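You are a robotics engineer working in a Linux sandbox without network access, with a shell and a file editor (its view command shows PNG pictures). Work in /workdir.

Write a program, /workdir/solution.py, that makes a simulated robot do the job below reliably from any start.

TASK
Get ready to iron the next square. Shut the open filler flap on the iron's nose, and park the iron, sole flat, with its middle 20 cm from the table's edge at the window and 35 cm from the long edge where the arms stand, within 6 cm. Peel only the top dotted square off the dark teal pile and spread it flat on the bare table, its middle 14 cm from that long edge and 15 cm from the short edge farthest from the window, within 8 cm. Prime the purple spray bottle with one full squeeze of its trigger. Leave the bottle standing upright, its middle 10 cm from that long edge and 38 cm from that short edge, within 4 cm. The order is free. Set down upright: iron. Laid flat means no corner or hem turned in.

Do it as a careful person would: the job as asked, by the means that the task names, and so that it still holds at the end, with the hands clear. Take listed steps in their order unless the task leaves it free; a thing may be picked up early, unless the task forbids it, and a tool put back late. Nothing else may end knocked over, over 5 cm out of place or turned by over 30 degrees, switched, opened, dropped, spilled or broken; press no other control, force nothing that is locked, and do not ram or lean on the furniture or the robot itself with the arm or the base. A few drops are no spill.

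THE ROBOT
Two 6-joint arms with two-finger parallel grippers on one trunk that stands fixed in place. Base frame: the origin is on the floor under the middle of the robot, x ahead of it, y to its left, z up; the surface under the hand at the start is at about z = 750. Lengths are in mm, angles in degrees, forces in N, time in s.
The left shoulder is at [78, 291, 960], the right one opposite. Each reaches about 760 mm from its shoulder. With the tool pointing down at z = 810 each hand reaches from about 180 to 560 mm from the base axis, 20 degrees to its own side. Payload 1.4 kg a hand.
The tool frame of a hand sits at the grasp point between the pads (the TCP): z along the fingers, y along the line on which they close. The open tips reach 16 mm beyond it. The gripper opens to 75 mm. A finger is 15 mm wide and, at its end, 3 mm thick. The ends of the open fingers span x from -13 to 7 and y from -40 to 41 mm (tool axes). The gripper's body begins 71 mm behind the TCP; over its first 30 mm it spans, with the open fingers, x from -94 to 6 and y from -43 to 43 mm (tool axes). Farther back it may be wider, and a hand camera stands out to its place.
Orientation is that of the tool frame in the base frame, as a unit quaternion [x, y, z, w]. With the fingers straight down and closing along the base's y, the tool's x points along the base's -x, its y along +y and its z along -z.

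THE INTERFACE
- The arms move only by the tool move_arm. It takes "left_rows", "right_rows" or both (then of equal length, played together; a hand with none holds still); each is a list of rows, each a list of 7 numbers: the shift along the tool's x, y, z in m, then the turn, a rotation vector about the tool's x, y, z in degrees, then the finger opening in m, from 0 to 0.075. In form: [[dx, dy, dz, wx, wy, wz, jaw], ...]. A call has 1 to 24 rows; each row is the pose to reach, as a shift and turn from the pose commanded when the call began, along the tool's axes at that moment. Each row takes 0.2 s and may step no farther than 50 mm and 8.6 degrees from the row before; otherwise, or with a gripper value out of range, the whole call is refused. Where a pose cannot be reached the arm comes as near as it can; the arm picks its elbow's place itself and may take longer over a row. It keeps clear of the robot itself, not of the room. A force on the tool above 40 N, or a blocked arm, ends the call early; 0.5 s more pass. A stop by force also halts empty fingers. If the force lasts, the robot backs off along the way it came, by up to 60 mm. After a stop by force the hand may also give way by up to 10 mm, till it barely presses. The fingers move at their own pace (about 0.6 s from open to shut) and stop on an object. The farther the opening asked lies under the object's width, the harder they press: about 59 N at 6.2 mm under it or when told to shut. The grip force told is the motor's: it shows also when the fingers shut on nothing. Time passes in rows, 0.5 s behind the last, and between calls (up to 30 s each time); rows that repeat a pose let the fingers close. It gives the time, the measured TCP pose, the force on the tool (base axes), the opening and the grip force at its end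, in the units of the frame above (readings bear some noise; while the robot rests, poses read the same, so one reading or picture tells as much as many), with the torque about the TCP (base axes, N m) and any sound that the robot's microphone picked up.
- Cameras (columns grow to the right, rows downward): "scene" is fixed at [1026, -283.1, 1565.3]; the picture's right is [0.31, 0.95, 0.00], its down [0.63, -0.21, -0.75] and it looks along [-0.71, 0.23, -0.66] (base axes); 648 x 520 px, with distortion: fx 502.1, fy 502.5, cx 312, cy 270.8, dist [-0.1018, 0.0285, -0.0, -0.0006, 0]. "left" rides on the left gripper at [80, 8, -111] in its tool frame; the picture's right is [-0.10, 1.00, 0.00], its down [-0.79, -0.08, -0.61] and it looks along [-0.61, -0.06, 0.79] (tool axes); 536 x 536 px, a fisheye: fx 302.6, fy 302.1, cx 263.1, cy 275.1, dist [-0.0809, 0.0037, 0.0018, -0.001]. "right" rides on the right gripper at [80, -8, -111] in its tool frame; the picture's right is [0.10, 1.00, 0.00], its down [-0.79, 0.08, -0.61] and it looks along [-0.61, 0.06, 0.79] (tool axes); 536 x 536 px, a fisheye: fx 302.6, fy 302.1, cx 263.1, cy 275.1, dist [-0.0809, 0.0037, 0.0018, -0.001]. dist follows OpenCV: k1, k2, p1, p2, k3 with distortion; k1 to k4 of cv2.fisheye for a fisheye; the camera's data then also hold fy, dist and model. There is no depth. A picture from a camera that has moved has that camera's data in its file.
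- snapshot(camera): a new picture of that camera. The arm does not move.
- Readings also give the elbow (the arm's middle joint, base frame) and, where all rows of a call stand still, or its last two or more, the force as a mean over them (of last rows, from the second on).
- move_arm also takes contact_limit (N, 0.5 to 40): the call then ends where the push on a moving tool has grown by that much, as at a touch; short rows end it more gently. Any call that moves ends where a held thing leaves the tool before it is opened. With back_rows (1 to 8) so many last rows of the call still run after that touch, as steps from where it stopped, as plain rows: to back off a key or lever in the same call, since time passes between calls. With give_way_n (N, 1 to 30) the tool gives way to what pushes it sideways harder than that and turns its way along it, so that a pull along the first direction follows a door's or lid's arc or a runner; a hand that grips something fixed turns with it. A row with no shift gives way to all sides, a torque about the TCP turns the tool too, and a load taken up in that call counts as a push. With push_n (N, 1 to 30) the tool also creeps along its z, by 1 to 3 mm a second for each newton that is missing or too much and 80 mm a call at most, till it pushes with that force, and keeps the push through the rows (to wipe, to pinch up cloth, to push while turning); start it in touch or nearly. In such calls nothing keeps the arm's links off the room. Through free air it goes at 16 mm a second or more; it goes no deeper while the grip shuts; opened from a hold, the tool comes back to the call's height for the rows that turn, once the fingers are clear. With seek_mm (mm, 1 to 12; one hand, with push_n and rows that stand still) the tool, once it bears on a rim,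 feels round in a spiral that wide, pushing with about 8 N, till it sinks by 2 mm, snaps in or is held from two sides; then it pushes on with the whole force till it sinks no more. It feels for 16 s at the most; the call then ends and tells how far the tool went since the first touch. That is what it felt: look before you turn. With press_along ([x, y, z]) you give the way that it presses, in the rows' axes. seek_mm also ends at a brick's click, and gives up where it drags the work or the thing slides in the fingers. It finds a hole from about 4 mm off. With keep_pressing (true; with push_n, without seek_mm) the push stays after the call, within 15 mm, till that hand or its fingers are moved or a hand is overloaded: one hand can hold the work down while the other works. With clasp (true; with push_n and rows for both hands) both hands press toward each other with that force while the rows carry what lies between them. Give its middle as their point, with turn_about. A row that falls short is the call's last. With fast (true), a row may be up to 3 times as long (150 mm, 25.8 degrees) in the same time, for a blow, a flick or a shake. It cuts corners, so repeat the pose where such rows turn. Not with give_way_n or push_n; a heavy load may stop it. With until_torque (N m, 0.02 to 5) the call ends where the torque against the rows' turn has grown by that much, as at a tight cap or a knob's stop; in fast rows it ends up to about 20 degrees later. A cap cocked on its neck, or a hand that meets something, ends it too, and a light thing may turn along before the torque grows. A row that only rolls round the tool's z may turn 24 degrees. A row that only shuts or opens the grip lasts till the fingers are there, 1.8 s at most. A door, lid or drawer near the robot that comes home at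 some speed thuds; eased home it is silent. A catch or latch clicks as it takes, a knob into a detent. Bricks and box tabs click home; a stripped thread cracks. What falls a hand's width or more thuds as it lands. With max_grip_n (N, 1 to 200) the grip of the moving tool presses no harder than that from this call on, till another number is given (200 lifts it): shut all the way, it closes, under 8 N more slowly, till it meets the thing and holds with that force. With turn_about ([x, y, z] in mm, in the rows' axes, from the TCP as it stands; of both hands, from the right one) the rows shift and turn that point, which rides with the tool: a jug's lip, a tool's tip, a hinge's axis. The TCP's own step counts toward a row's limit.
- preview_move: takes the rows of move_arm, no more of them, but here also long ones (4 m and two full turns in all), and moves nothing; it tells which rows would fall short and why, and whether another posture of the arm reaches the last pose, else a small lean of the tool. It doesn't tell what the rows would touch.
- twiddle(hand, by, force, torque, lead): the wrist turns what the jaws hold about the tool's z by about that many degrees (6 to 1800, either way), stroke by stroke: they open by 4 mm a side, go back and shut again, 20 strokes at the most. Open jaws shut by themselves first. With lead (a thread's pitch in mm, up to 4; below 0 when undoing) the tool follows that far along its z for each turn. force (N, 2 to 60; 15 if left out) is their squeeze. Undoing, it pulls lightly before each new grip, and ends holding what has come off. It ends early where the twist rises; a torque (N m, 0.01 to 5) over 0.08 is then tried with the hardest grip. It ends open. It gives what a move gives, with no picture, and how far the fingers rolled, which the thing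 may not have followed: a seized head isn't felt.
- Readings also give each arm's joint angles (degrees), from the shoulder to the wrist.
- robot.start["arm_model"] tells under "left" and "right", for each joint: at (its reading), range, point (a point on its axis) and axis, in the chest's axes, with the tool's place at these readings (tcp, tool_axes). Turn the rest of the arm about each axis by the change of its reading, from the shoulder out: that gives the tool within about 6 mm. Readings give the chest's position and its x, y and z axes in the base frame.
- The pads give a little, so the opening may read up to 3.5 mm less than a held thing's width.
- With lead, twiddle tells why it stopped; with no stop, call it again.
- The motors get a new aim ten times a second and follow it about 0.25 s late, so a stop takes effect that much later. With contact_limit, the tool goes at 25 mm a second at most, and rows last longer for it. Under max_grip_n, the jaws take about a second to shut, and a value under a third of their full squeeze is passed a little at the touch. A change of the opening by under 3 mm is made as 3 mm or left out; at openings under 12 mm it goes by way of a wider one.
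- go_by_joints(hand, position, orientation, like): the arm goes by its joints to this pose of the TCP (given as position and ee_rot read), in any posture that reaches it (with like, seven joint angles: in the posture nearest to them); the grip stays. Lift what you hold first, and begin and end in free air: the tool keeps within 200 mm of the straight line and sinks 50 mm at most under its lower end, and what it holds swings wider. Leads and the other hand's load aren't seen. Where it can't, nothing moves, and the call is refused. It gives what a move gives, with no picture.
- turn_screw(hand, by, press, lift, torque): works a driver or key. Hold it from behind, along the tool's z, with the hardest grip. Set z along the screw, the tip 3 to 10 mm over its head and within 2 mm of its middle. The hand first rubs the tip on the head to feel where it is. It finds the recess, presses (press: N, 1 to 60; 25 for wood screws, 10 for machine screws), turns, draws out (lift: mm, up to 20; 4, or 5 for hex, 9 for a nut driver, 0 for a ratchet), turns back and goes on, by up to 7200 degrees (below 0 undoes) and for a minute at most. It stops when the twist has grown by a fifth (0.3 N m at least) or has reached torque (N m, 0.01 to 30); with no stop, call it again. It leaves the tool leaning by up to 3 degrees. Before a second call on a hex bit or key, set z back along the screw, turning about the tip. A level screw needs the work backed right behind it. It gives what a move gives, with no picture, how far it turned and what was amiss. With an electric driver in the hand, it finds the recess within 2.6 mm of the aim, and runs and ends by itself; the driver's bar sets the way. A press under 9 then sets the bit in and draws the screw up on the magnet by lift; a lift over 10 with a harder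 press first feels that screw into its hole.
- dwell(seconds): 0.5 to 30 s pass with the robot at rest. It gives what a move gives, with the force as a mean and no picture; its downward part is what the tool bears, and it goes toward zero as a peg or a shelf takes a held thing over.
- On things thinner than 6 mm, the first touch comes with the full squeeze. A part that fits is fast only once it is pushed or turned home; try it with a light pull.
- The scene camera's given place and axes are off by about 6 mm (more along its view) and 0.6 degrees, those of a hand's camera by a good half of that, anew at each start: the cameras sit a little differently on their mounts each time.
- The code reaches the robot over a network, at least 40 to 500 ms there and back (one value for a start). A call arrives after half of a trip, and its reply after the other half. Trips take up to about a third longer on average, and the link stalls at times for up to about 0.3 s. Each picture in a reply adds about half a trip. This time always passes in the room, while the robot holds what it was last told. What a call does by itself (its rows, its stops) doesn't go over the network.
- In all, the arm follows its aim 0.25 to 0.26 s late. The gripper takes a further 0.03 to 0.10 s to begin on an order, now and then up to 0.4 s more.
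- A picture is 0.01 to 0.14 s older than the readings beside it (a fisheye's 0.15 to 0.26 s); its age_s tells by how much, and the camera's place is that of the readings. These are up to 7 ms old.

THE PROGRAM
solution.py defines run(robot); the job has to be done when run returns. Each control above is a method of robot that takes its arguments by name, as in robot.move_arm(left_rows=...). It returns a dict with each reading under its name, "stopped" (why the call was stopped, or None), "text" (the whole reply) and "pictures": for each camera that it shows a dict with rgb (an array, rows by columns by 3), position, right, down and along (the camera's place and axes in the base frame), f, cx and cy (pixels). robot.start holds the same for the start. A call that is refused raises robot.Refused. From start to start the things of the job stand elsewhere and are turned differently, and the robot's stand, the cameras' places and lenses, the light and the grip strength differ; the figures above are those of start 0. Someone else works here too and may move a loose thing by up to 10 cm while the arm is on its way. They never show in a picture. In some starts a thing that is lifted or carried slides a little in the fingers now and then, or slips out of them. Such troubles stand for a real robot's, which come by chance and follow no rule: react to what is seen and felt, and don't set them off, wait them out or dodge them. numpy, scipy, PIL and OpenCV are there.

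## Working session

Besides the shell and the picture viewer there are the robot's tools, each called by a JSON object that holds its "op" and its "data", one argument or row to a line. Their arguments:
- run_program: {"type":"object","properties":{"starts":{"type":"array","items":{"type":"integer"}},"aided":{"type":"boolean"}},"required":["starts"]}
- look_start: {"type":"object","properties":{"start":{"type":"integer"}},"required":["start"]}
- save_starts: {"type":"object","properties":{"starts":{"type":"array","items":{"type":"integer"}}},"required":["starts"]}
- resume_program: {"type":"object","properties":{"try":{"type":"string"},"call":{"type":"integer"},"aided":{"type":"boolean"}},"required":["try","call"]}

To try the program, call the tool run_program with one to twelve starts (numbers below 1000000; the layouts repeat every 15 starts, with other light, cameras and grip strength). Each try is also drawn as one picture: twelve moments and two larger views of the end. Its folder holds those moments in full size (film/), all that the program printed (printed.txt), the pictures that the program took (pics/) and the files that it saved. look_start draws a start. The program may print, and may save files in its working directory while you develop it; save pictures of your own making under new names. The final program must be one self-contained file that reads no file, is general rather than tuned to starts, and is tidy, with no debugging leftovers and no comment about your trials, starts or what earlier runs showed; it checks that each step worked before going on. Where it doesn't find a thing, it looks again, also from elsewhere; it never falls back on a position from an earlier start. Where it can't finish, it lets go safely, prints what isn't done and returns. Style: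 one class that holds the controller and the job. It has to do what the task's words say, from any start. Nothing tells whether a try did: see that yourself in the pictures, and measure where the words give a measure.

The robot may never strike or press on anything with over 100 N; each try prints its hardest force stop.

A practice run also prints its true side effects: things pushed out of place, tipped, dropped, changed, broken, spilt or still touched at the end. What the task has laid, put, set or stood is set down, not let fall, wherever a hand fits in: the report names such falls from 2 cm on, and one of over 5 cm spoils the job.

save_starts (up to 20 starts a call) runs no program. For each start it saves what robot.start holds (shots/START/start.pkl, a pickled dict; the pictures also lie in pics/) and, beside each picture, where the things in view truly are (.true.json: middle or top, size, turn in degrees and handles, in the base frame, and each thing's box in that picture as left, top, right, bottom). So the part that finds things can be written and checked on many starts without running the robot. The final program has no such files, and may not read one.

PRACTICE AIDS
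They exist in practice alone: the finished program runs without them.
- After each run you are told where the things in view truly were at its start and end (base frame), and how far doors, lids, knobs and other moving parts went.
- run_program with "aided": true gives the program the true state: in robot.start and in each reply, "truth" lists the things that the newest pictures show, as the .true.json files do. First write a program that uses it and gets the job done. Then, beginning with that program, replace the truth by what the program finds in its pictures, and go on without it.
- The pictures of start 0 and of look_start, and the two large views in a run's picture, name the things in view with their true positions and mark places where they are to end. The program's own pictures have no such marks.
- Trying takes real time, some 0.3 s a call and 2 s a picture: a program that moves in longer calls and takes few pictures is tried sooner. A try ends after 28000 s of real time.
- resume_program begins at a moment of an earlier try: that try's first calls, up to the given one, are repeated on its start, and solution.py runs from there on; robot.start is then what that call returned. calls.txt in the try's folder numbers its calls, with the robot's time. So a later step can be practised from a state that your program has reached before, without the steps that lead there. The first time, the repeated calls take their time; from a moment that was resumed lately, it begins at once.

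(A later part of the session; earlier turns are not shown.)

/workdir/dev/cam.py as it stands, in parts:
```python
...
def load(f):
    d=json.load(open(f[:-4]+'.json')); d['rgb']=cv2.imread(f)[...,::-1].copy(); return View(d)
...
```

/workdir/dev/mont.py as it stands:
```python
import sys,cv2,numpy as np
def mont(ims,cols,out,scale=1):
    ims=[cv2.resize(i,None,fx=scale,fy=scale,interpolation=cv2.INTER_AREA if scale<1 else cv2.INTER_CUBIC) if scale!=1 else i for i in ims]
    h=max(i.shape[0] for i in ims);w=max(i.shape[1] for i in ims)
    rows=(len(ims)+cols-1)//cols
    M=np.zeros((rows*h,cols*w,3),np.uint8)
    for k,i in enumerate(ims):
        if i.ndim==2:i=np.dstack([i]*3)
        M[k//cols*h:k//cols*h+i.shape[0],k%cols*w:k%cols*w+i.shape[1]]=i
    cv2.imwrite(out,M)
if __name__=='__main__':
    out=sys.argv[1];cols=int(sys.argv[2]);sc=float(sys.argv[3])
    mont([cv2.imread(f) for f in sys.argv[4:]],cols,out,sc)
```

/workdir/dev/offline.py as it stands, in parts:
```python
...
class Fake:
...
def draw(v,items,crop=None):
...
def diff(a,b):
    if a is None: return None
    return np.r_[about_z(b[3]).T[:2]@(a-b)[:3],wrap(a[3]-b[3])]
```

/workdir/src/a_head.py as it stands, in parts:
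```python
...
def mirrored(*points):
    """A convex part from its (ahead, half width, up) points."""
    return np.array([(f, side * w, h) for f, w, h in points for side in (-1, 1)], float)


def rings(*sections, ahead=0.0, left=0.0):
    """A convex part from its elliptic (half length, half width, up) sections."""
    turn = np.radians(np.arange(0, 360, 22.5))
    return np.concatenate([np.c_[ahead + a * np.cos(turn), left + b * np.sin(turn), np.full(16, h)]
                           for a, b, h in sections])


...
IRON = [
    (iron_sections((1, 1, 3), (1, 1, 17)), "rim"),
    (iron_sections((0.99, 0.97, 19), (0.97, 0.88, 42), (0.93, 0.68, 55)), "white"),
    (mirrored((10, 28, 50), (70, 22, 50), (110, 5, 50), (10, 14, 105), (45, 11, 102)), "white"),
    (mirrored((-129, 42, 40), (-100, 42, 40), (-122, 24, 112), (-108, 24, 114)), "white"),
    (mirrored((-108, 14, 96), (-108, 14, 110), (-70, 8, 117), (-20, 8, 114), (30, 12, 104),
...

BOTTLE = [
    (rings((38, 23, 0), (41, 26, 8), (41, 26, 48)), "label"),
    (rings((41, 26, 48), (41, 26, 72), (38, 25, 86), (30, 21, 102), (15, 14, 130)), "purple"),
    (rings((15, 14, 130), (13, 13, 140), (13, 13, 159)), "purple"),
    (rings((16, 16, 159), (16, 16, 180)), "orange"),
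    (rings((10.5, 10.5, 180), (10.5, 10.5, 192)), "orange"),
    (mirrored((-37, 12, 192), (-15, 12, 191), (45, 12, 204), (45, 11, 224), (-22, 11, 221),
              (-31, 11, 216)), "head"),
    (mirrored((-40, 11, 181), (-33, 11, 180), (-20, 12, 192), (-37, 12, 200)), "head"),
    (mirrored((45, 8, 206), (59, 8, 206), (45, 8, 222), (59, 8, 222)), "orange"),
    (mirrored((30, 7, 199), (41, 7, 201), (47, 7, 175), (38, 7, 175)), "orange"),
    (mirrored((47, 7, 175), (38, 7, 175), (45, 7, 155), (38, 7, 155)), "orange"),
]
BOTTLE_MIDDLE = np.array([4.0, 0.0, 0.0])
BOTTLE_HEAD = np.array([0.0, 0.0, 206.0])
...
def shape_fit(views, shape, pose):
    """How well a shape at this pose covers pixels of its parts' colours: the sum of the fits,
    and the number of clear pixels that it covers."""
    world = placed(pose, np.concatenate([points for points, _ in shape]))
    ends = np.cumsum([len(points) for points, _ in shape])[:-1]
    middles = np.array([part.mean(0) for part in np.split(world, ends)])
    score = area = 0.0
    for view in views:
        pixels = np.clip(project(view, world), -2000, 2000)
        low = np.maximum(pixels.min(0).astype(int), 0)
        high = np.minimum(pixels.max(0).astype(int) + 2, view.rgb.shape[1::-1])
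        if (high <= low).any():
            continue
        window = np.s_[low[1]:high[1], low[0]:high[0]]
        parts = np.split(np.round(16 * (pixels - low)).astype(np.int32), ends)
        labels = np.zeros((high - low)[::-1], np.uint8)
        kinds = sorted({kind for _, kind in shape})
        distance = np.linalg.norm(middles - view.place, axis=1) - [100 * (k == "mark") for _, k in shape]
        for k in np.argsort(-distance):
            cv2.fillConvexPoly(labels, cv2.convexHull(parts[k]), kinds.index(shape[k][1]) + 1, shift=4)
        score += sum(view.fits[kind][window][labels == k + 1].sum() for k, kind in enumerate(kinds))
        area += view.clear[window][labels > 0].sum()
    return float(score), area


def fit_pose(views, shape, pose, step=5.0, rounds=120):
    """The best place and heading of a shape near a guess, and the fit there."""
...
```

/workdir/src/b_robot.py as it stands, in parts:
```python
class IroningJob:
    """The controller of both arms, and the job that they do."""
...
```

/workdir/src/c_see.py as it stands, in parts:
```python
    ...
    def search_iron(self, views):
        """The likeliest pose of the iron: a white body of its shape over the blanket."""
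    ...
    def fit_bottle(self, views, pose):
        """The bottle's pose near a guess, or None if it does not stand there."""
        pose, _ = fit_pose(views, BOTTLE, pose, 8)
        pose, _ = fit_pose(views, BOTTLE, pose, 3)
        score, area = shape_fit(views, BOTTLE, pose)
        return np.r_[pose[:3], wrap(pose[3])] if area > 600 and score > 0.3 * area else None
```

View /workdir/out/m1.png

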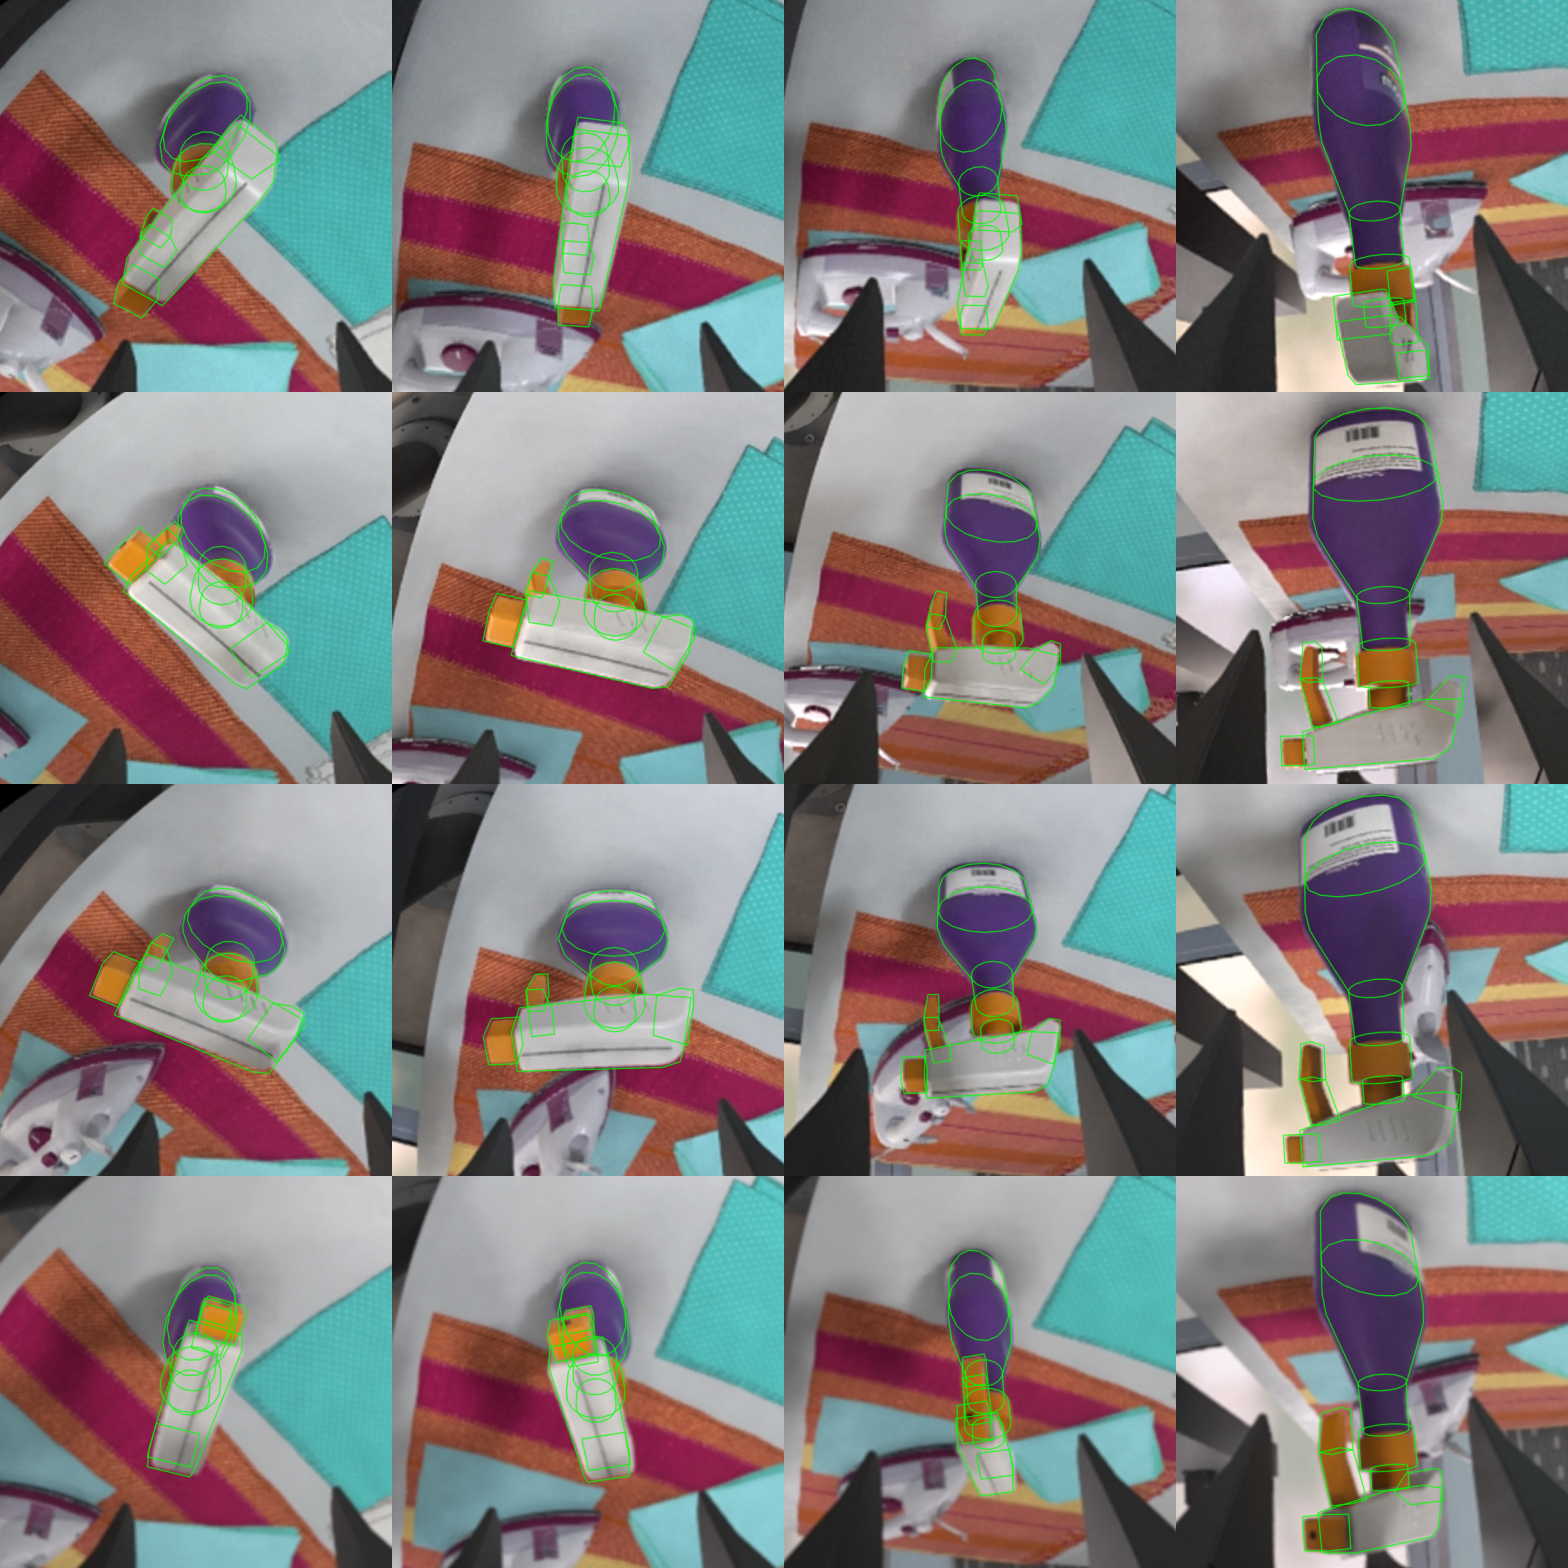

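```bash
cd /workdir; python3 - <<'E'
import re
s=open('src/a_head.py').read()
s=s.replace("""    middles = np.array([part.mean(0) for part in np.split(world, ends)])
    score = area = 0.0
""","""    kinds = sorted({kind for _, kind in shape})
    score = area = 0.0
""")
s=s.replace("""        kinds = sorted({kind for _, kind in shape})
        distance = np.linalg.norm(middles - view.place, axis=1) - [100 * (k == "mark") for _, k in shape]
""","""        distance = np.minimum.reduceat(np.linalg.norm(world - view.place, axis=1), np.r_[0, ends])
        distance -= [100 * (kind == "mark") for _, kind in shape]
""")
open('src/a_head.py','w').write(s)
E
cat > dev/t8.py <<'E'
from offline import *
ims=[]
for run in ['005_start0','005_start1','005_start4','005_start13']:
    V,p,vs,I,B,Tb=pickle.load(open(f'/workdir/out/{run}_b.pkl','rb'))
    print(run,[ (t,diff(fit_pose([v],BOTTLE,p+[4,4,0,4],5,200)[0],p).round().tolist(),round(np.divide(*shape_fit([v],BOTTLE,p)),2)) for t,v in V.items()])
    for t in('b3','b5','b7'):
        v=V[t]; rgb=v.rgb; v.rgb=np.dstack([v.fits['orange']/2,v.fits['white'],v.fits['purple']])*100+110
        ims.append(draw(v,[(BOTTLE,p)],560))
mont(ims,6,'out/m1.png',0.55)
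E
python3 dev/t8.py
```

```text
005_start0 [('b1', [-1.0, -0.0, -0.0], np.float64(0.19)), ('b2', [-1.0, 0.0, -1.0], np.float64(0.1)), ('b3', [-1.0, 1.0, 1.0], np.float64(0.13)), ('b4', [3.0, 1.0, 2.0], np.float64(0.41)), ('b5', [9.0, 3.0, 3.0], np.float64(0.59)), ('b6', [8.0, 3.0, 6.0], np.float64(0.68)), ('b7', [11.0, -4.0, -3.0], np.float64(0.57)), ('b8', [4.0, -3.0, -6.0], np.float64(0.67)), ('b9', [5.0, -3.0, -5.0], np.float64(0.44))]
005_start1 [('b1', [-2.0, -0.0, -1.0], np.float64(0.27)), ('b2', [-1.0, -0.0, -1.0], np.float64(0.25)), ('b3', [-1.0, 0.0, -1.0], np.float64(0.35)), ('b4', [-1.0, 2.0, 4.0], np.float64(0.44)), ('b5', [-6.0, 14.0, 14.0], np.float64(0.47)), ('b6', [-5.0, 13.0, 11.0], np.float64(0.44)), ('b7', [4.0, 17.0, -4.0], np.float64(0.47)), ('b8', [1.0, 8.0, -18.0], np.float64(0.48)), ('b9', [1.0, 5.0, 9.0], np.float64(0.48))]
005_start4 [('b1', [-0.0, -2.0, 0.0], np.float64(0.23)), ('b3', [-1.0, -1.0, 2.0], np.float64(0.31)), ('b4', [-0.0, 2.0, 2.0], np.float64(0.45)), ('b5', [-1.0, 12.0, 2.0], np.float64(0.5)), ('b6', [-1.0, 8.0, -2.0], np.float64(0.51)), ('b7', [8.0, 16.0, -4.0], np.float64(0.46)), ('b8', [11.0, 25.0, -19.0], np.float64(0.57)), ('b9', [3.0, 6.0, 12.0], np.float64(0.51))]
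005_start13 [('b1', [1.0, -2.0, 3.0], np.float64(0.13)), ('b2', [0.0, -1.0, 1.0], np.float64(0.2)), ('b3', [0.0, -1.0, 1.0], np.float64(0.23)), ('b4', [-1.0, 0.0, 0.0], np.float64(0.66)), ('b5', [-9.0, 1.0, -0.0], np.float64(0.8)), ('b6', [-10.0, 2.0, 0.0], np.float64(0.86)), ('b7', [-16.0, 12.0, 6.0], np.float64(0.58)), ('b8', [-25.0, 19.0, 14.0], np.float64(0.58)), ('b9', [-3.0, 5.0, 0.0], np.float64(0.49))]
```

View /workdir/out/m1.png

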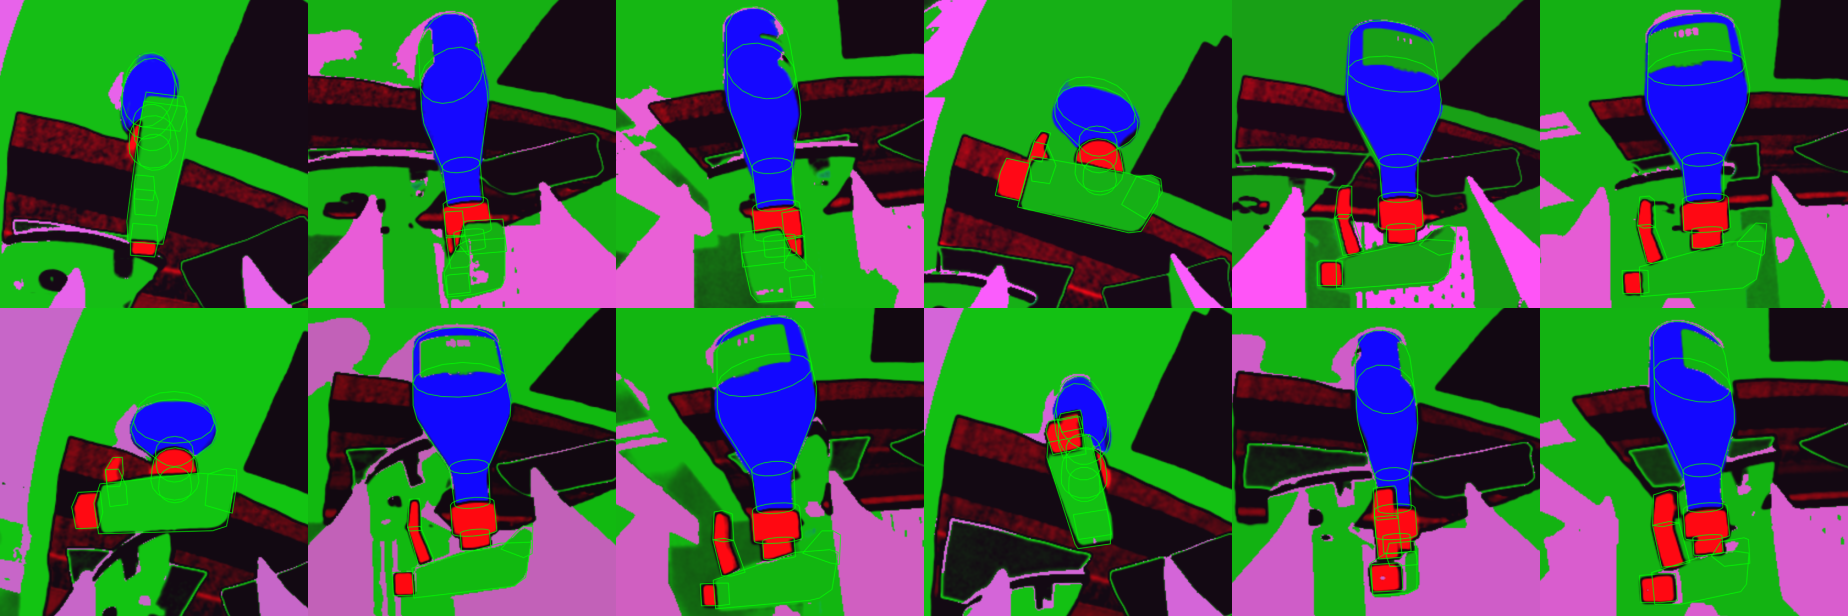

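```bash
cd /workdir; cat > dev/t9.py <<'E'
from offline import *
D=[pickle.load(open(f'/workdir/out/{run}_b.pkl','rb')) for run in ['005_start0','005_start1','005_start4','005_start13']]
P=dict(a0=38,b0=23,a=41,b=26,h1=72,a2=38,b2=25,a3=30,b3=21,r4=15,r5=13,hc0=159,hc1=180,rc=16,rs=10.5,n0=45,n1=59,nw=8,nh0=206,nh1=222,
 t0=30,t1=41,t2=38,t3=47,t4=38,t5=45,tw=7,tb=155,tm=175)
def model(P):
    p=SimpleNamespace(**P)
    return [
    (rings((p.a0,p.b0, 0), (p.a,p.b, 8), (p.a,p.b, 48)), "label"),
    (rings((p.a,p.b, 48), (p.a,p.b, p.h1), (p.a2,p.b2, 86), (p.a3,p.b3, 102), (p.r4,p.r4-1, 130)), "purple"),
    (rings((p.r4,p.r4-1, 130), (p.r5,p.r5, 140), (p.r5,p.r5, p.hc0)), "purple"),
    (rings((p.rc,p.rc,p.hc0), (p.rc,p.rc,p.hc1)), "orange"),
    (rings((p.rs,p.rs,p.hc1), (p.rs,p.rs, 192)), "orange"),
    BOTTLE[5],BOTTLE[6],
    (mirrored((p.n0,p.nw,p.nh0), (p.n1,p.nw,p.nh0), (p.n0,p.nw,p.nh1), (p.n1,p.nw,p.nh1)), "orange"),
    (mirrored((p.t0,p.tw, 199), (p.t1,p.tw, 201), (p.t3,p.tw,p.tm), (p.t2,p.tw,p.tm)), "orange"),
    (mirrored((p.t3,p.tw,p.tm), (p.t2,p.tw,p.tm), (p.t5,p.tw,p.tb), (p.t4,p.tw,p.tb)), "orange")]
poses=[d[1] for d in D]
def sc(P):
    m=model(P); return sum(shape_fit(list(d[0].values()),m,p)[0] for d,p in zip(D,poses))
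best=sc(P)
for it,step in enumerate((1,1,1,.5,.5)):
    for k in P:
        for s in(step,-step):
            imp=False
            while True:
                Q=dict(P); Q[k]+=s; v=sc(Q)
                if v>best+5: P,best,imp=Q,v,True
                else: break
            if imp: break
    poses=[fit_pose(list(d[0].values()),model(P),p,2,80)[0] for d,p in zip(D,poses)]; best=sc(P)
    print(best,P)
for d,p in zip(D,poses):
    print(diff(p,d[4]),[(t,diff(fit_pose([v],model(P),p+[4,4,0,4],5,200)[0],p).round().astype(int).tolist(),round(float(np.divide(*shape_fit([v],model(P),p))),2)) for t,v in d[0].items()])
E
time python3 dev/t9.py
```

```text
223188.32421875 {'a0': 40, 'b0': 24, 'a': 40, 'b': 15, 'h1': 73, 'a2': 39, 'b2': 25, 'a3': 30, 'b3': 21, 'r4': 14, 'r5': 11, 'hc0': 164, 'hc1': 178, 'rc': 15, 'rs': 9.5, 'n0': 46, 'n1': 56, 'nw': 7, 'nh0': 208, 'nh1': 221, 't0': 37, 't1': 37, 't2': 43, 't3': 46, 't4': 41, 't5': 42, 'tw': 6, 'tb': 157, 'tm': 173}
225627.66796875 {'a0': 40, 'b0': 28, 'a': 40, 'b': 8, 'h1': 73, 'a2': 39, 'b2': 25, 'a3': 27, 'b3': 20, 'r4': 14, 'r5': 10, 'hc0': 164, 'hc1': 179, 'rc': 15, 'rs': 8.5, 'n0': 45, 'n1': 57, 'nw': 7, 'nh0': 208, 'nh1': 221, 't0': 34, 't1': 38, 't2': 42, 't3': 46, 't4': 41, 't5': 42, 'tw': 6, 'tb': 157, 'tm': 174}
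226039.69140625 {'a0': 38, 'b0': 32, 'a': 41, 'b': 8, 'h1': 72, 'a2': 39, 'b2': 25, 'a3': 27, 'b3': 20, 'r4': 15, 'r5': 10, 'hc0': 164, 'hc1': 180, 'rc': 15, 'rs': 8.5, 'n0': 44, 'n1': 57, 'nw': 7, 'nh0': 208, 'nh1': 221, 't0': 34, 't1': 38, 't2': 42, 't3': 46, 't4': 41, 't5': 42, 'tw': 6, 'tb': 157, 'tm': 175}
226410.13671875 {'a0': 37.0, 'b0': 32, 'a': 41, 'b': 8, 'h1': 72, 'a2': 38.5, 'b2': 25, 'a3': 27, 'b3': 20, 'r4': 14.5, 'r5': 10, 'hc0': 164, 'hc1': 180, 'rc': 14.5, 'rs': 9.0, 'n0': 44.5, 'n1': 57, 'nw': 7, 'nh0': 208, 'nh1': 221, 't0': 34, 't1': 38, 't2': 42, 't3': 46, 't4': 40.5, 't5': 42, 'tw': 5.5, 'tb': 157, 'tm': 175.5}
226582.6015625 {'a0': 36.5, 'b0': 32, 'a': 41, 'b': 8, 'h1': 72, 'a2': 38.5, 'b2': 25, 'a3': 27, 'b3': 20, 'r4': 14.5, 'r5': 10, 'hc0': 163.5, 'hc1': 180, 'rc': 14.5, 'rs': 9.0, 'n0': 44.5, 'n1': 57, 'nw': 7, 'nh0': 208, 'nh1': 221.5, 't0': 34, 't1': 38, 't2': 41.5, 't3': 46, 't4': 40.5, 't5': 42.5, 'tw': 5.5, 'tb': 157.5, 'tm': 175.5}
[-0.9  7.2  1.5] [('b1', [0, 0, -1], 0.21), ('b2', [1, 0, -1], 0.12), ('b3', [1, 1, 0], 0.16), ('b4', [2, 0, 0], 0.42), ('b5', [1, 0, 0], 0.67), ('b6', [-4, -1, 1], 0.77), ('b7', [2, -1, 0], 0.66), ('b8', [2, -1, 13], 0.8), ('b9', [0, -2, -3], 0.51)]
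[ 1.  -0.6 -0.4] [('b1', [0, 0, 0], 0.31), ('b2', [0, 0, 0], 0.29), ('b3', [0, 0, 0], 0.41), ('b4', [0, 1, 1], 0.54), ('b5', [-1, 1, 1], 0.62), ('b6', [-1, 0, 2], 0.61), ('b7', [2, 5, -1], 0.61), ('b8', [2, 8, -5], 0.63), ('b9', [1, 1, 1], 0.57)]
[ 3.8 -4.8  1.5] [('b1', [0, 0, 0], 0.3), ('b3', [0, 0, 0], 0.36), ('b4', [0, 1, -2], 0.55), ('b5', [0, 0, 0], 0.63), ('b6', [0, 0, 0], 0.63), ('b7', [2, 3, -1], 0.6), ('b8', [3, 6, -2], 0.7), ('b9', [1, 0, -4], 0.58)]
[ 3.6  1.3 -0.3] [('b1', [0, -1, 0], 0.2), ('b2', [0, -1, 0], 0.23), ('b3', [0, -1, 0], 0.26), ('b4', [0, 0, 0], 0.71), ('b5', [3, -1, 1], 0.86), ('b6', [7, -1, 0], 0.91), ('b7', [-3, 2, 1], 0.76), ('b8', [-3, 2, 1], 0.79), ('b9', [0, 2, -2], 0.58)]
real	0m7.184s
user	0m6.519s
sys	0m0.844s
```

```bash
cd /workdir; python3 - <<'E'
s=open('src/a_head.py').read()
a=s.index('BOTTLE = ['); b=s.index('BOTTLE_MIDDLE')
s=s[:a]+'''BOTTLE = [
    (rings((38, 23, 0), (40, 24, 8), (40, 24, 48)), "label"),
    (rings((40, 24, 48), (40, 24, 72), (38.5, 24, 86), (28, 20, 102), (14.5, 13.5, 130)), "purple"),
    (rings((14.5, 13.5, 130), (11, 11, 140), (11, 11, 163)), "purple"),
    (rings((14.5, 14.5, 163), (14.5, 14.5, 180)), "orange"),
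    (rings((9, 9, 180), (9, 9, 192)), "orange"),
    (mirrored((-37, 12, 192), (-15, 12, 191), (45, 12, 204), (45, 11, 224), (-22, 11, 221),
              (-31, 11, 216)), "head"),
    (mirrored((-40, 11, 181), (-33, 11, 180), (-20, 12, 192), (-37, 12, 200)), "head"),
    (mirrored((45, 7, 208), (57, 7, 208), (45, 7, 221), (57, 7, 221)), "orange"),
    (mirrored((33, 5.5, 199), (38, 5.5, 201), (46, 5.5, 175), (41, 5.5, 175)), "orange"),
    (mirrored((46, 5.5, 175), (41, 5.5, 175), (43, 5.5, 157), (40, 5.5, 157)), "orange"),
]
'''+s[b:]
open('src/a_head.py','w').write(s)
s=open('src/c_see.py').read()
s=s.replace("if area > 600 and score > 0.3 * area else None","if score > max(200, 0.06 * area) else None")
open('src/c_see.py','w').write(s)
E
cat > dev/t8.py <<'E'
from offline import *
ims=[]
for run in ['005_start0','005_start1','005_start4','005_start13']:
    V,p,vs,I,B,Tb=pickle.load(open(f'/workdir/out/{run}_b.pkl','rb'))
    p=fit_pose(list(V.values()),BOTTLE,p,2,80)[0]
    print(run,[ (t,diff(fit_pose([v],BOTTLE,p+[4,4,0,4],5,200)[0],p).round().astype(int).tolist(),round(float(np.divide(*shape_fit([v],BOTTLE,p))),2)) for t,v in V.items()])
    q=fit_pose(vs,IRON,I,5,100)[0]; print('iron',diff(q,I),[np.round(shape_fit([v],IRON,q)).tolist() for v in vs])
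j=IroningJob(Fake(run)); j.fit_iron=lambda v,p:p; print(diff(j.search_iron(vs),I))
for v in vs:
    ims.append(draw(v,[(IRON,q)]))
mont(ims,4,'out/m1.png',0.35)
E
python3 dev/t8.py
```

```text
005_start0 [('b1', [0, 0, -1], 0.22), ('b2', [1, 1, -1], 0.12), ('b3', [1, 1, 0], 0.15), ('b4', [2, 0, 0], 0.44), ('b5', [2, 1, 0], 0.68), ('b6', [0, 1, 4], 0.77), ('b7', [3, -1, -1], 0.67), ('b8', [1, -1, 3], 0.78), ('b9', [-1, -1, -3], 0.55)]
iron [11.8 -3.8 -0. ] [[2989.0, 4890.0], [0.0, 10.0], [1703.0, 4101.0], [3262.0, 7170.0], [10908.0, 13916.0], [6650.0, 11390.0], [6445.0, 10587.0]]
005_start1 [('b1', [-1, 0, 0], 0.32), ('b2', [0, 0, 0], 0.3), ('b3', [0, 0, 1], 0.42), ('b4', [0, 0, 1], 0.54), ('b5', [-2, 3, 8], 0.6), ('b6', [-1, 2, 6], 0.58), ('b7', [2, 5, -4], 0.58), ('b8', [2, 7, -7], 0.6), ('b9', [1, 2, 5], 0.56)]
iron [-7.  -3.7 -3.5] [[2367.0, 3888.0], [85.0, 339.0], [2561.0, 5616.0], [3611.0, 7335.0], [10517.0, 13972.0], [7202.0, 11103.0], [7533.0, 11334.0]]
005_start4 [('b1', [0, -1, 1], 0.3), ('b3', [0, 0, 1], 0.36), ('b4', [0, 1, 0], 0.55), ('b5', [0, 1, -1], 0.62), ('b6', [0, 0, 0], 0.62), ('b7', [2, 3, -1], 0.58), ('b8', [3, 4, -1], 0.66), ('b9', [2, 1, -5], 0.56)]
iron [ 3.5 -0.7 -0.5] [[2883.0, 5470.0], [-386.0, 645.0], [2101.0, 4519.0], [3282.0, 6735.0], [11883.0, 17072.0], [6501.0, 8746.0], [6133.0, 8498.0]]
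005_start13 [('b1', [0, -1, 0], 0.21), ('b2', [0, -1, 0], 0.24), ('b3', [0, -1, 0], 0.27), ('b4', [0, 0, 0], 0.73), ('b5', [-1, 0, 0], 0.88), ('b6', [-1, 0, 0], 0.93), ('b7', [-3, 2, 0], 0.75), ('b8', [-6, 5, 2], 0.74), ('b9', [-1, 3, -1], 0.58)]
iron [ 0.2 -0.5 -3. ] [[1835.0, 3263.0], [-35.0, 823.0], [2025.0, 5121.0], [2534.0, 5957.0], [9312.0, 14259.0], [6634.0, 8530.0], [5506.0, 7567.0]]
[ 0.5 -0.6 -2. ]
```

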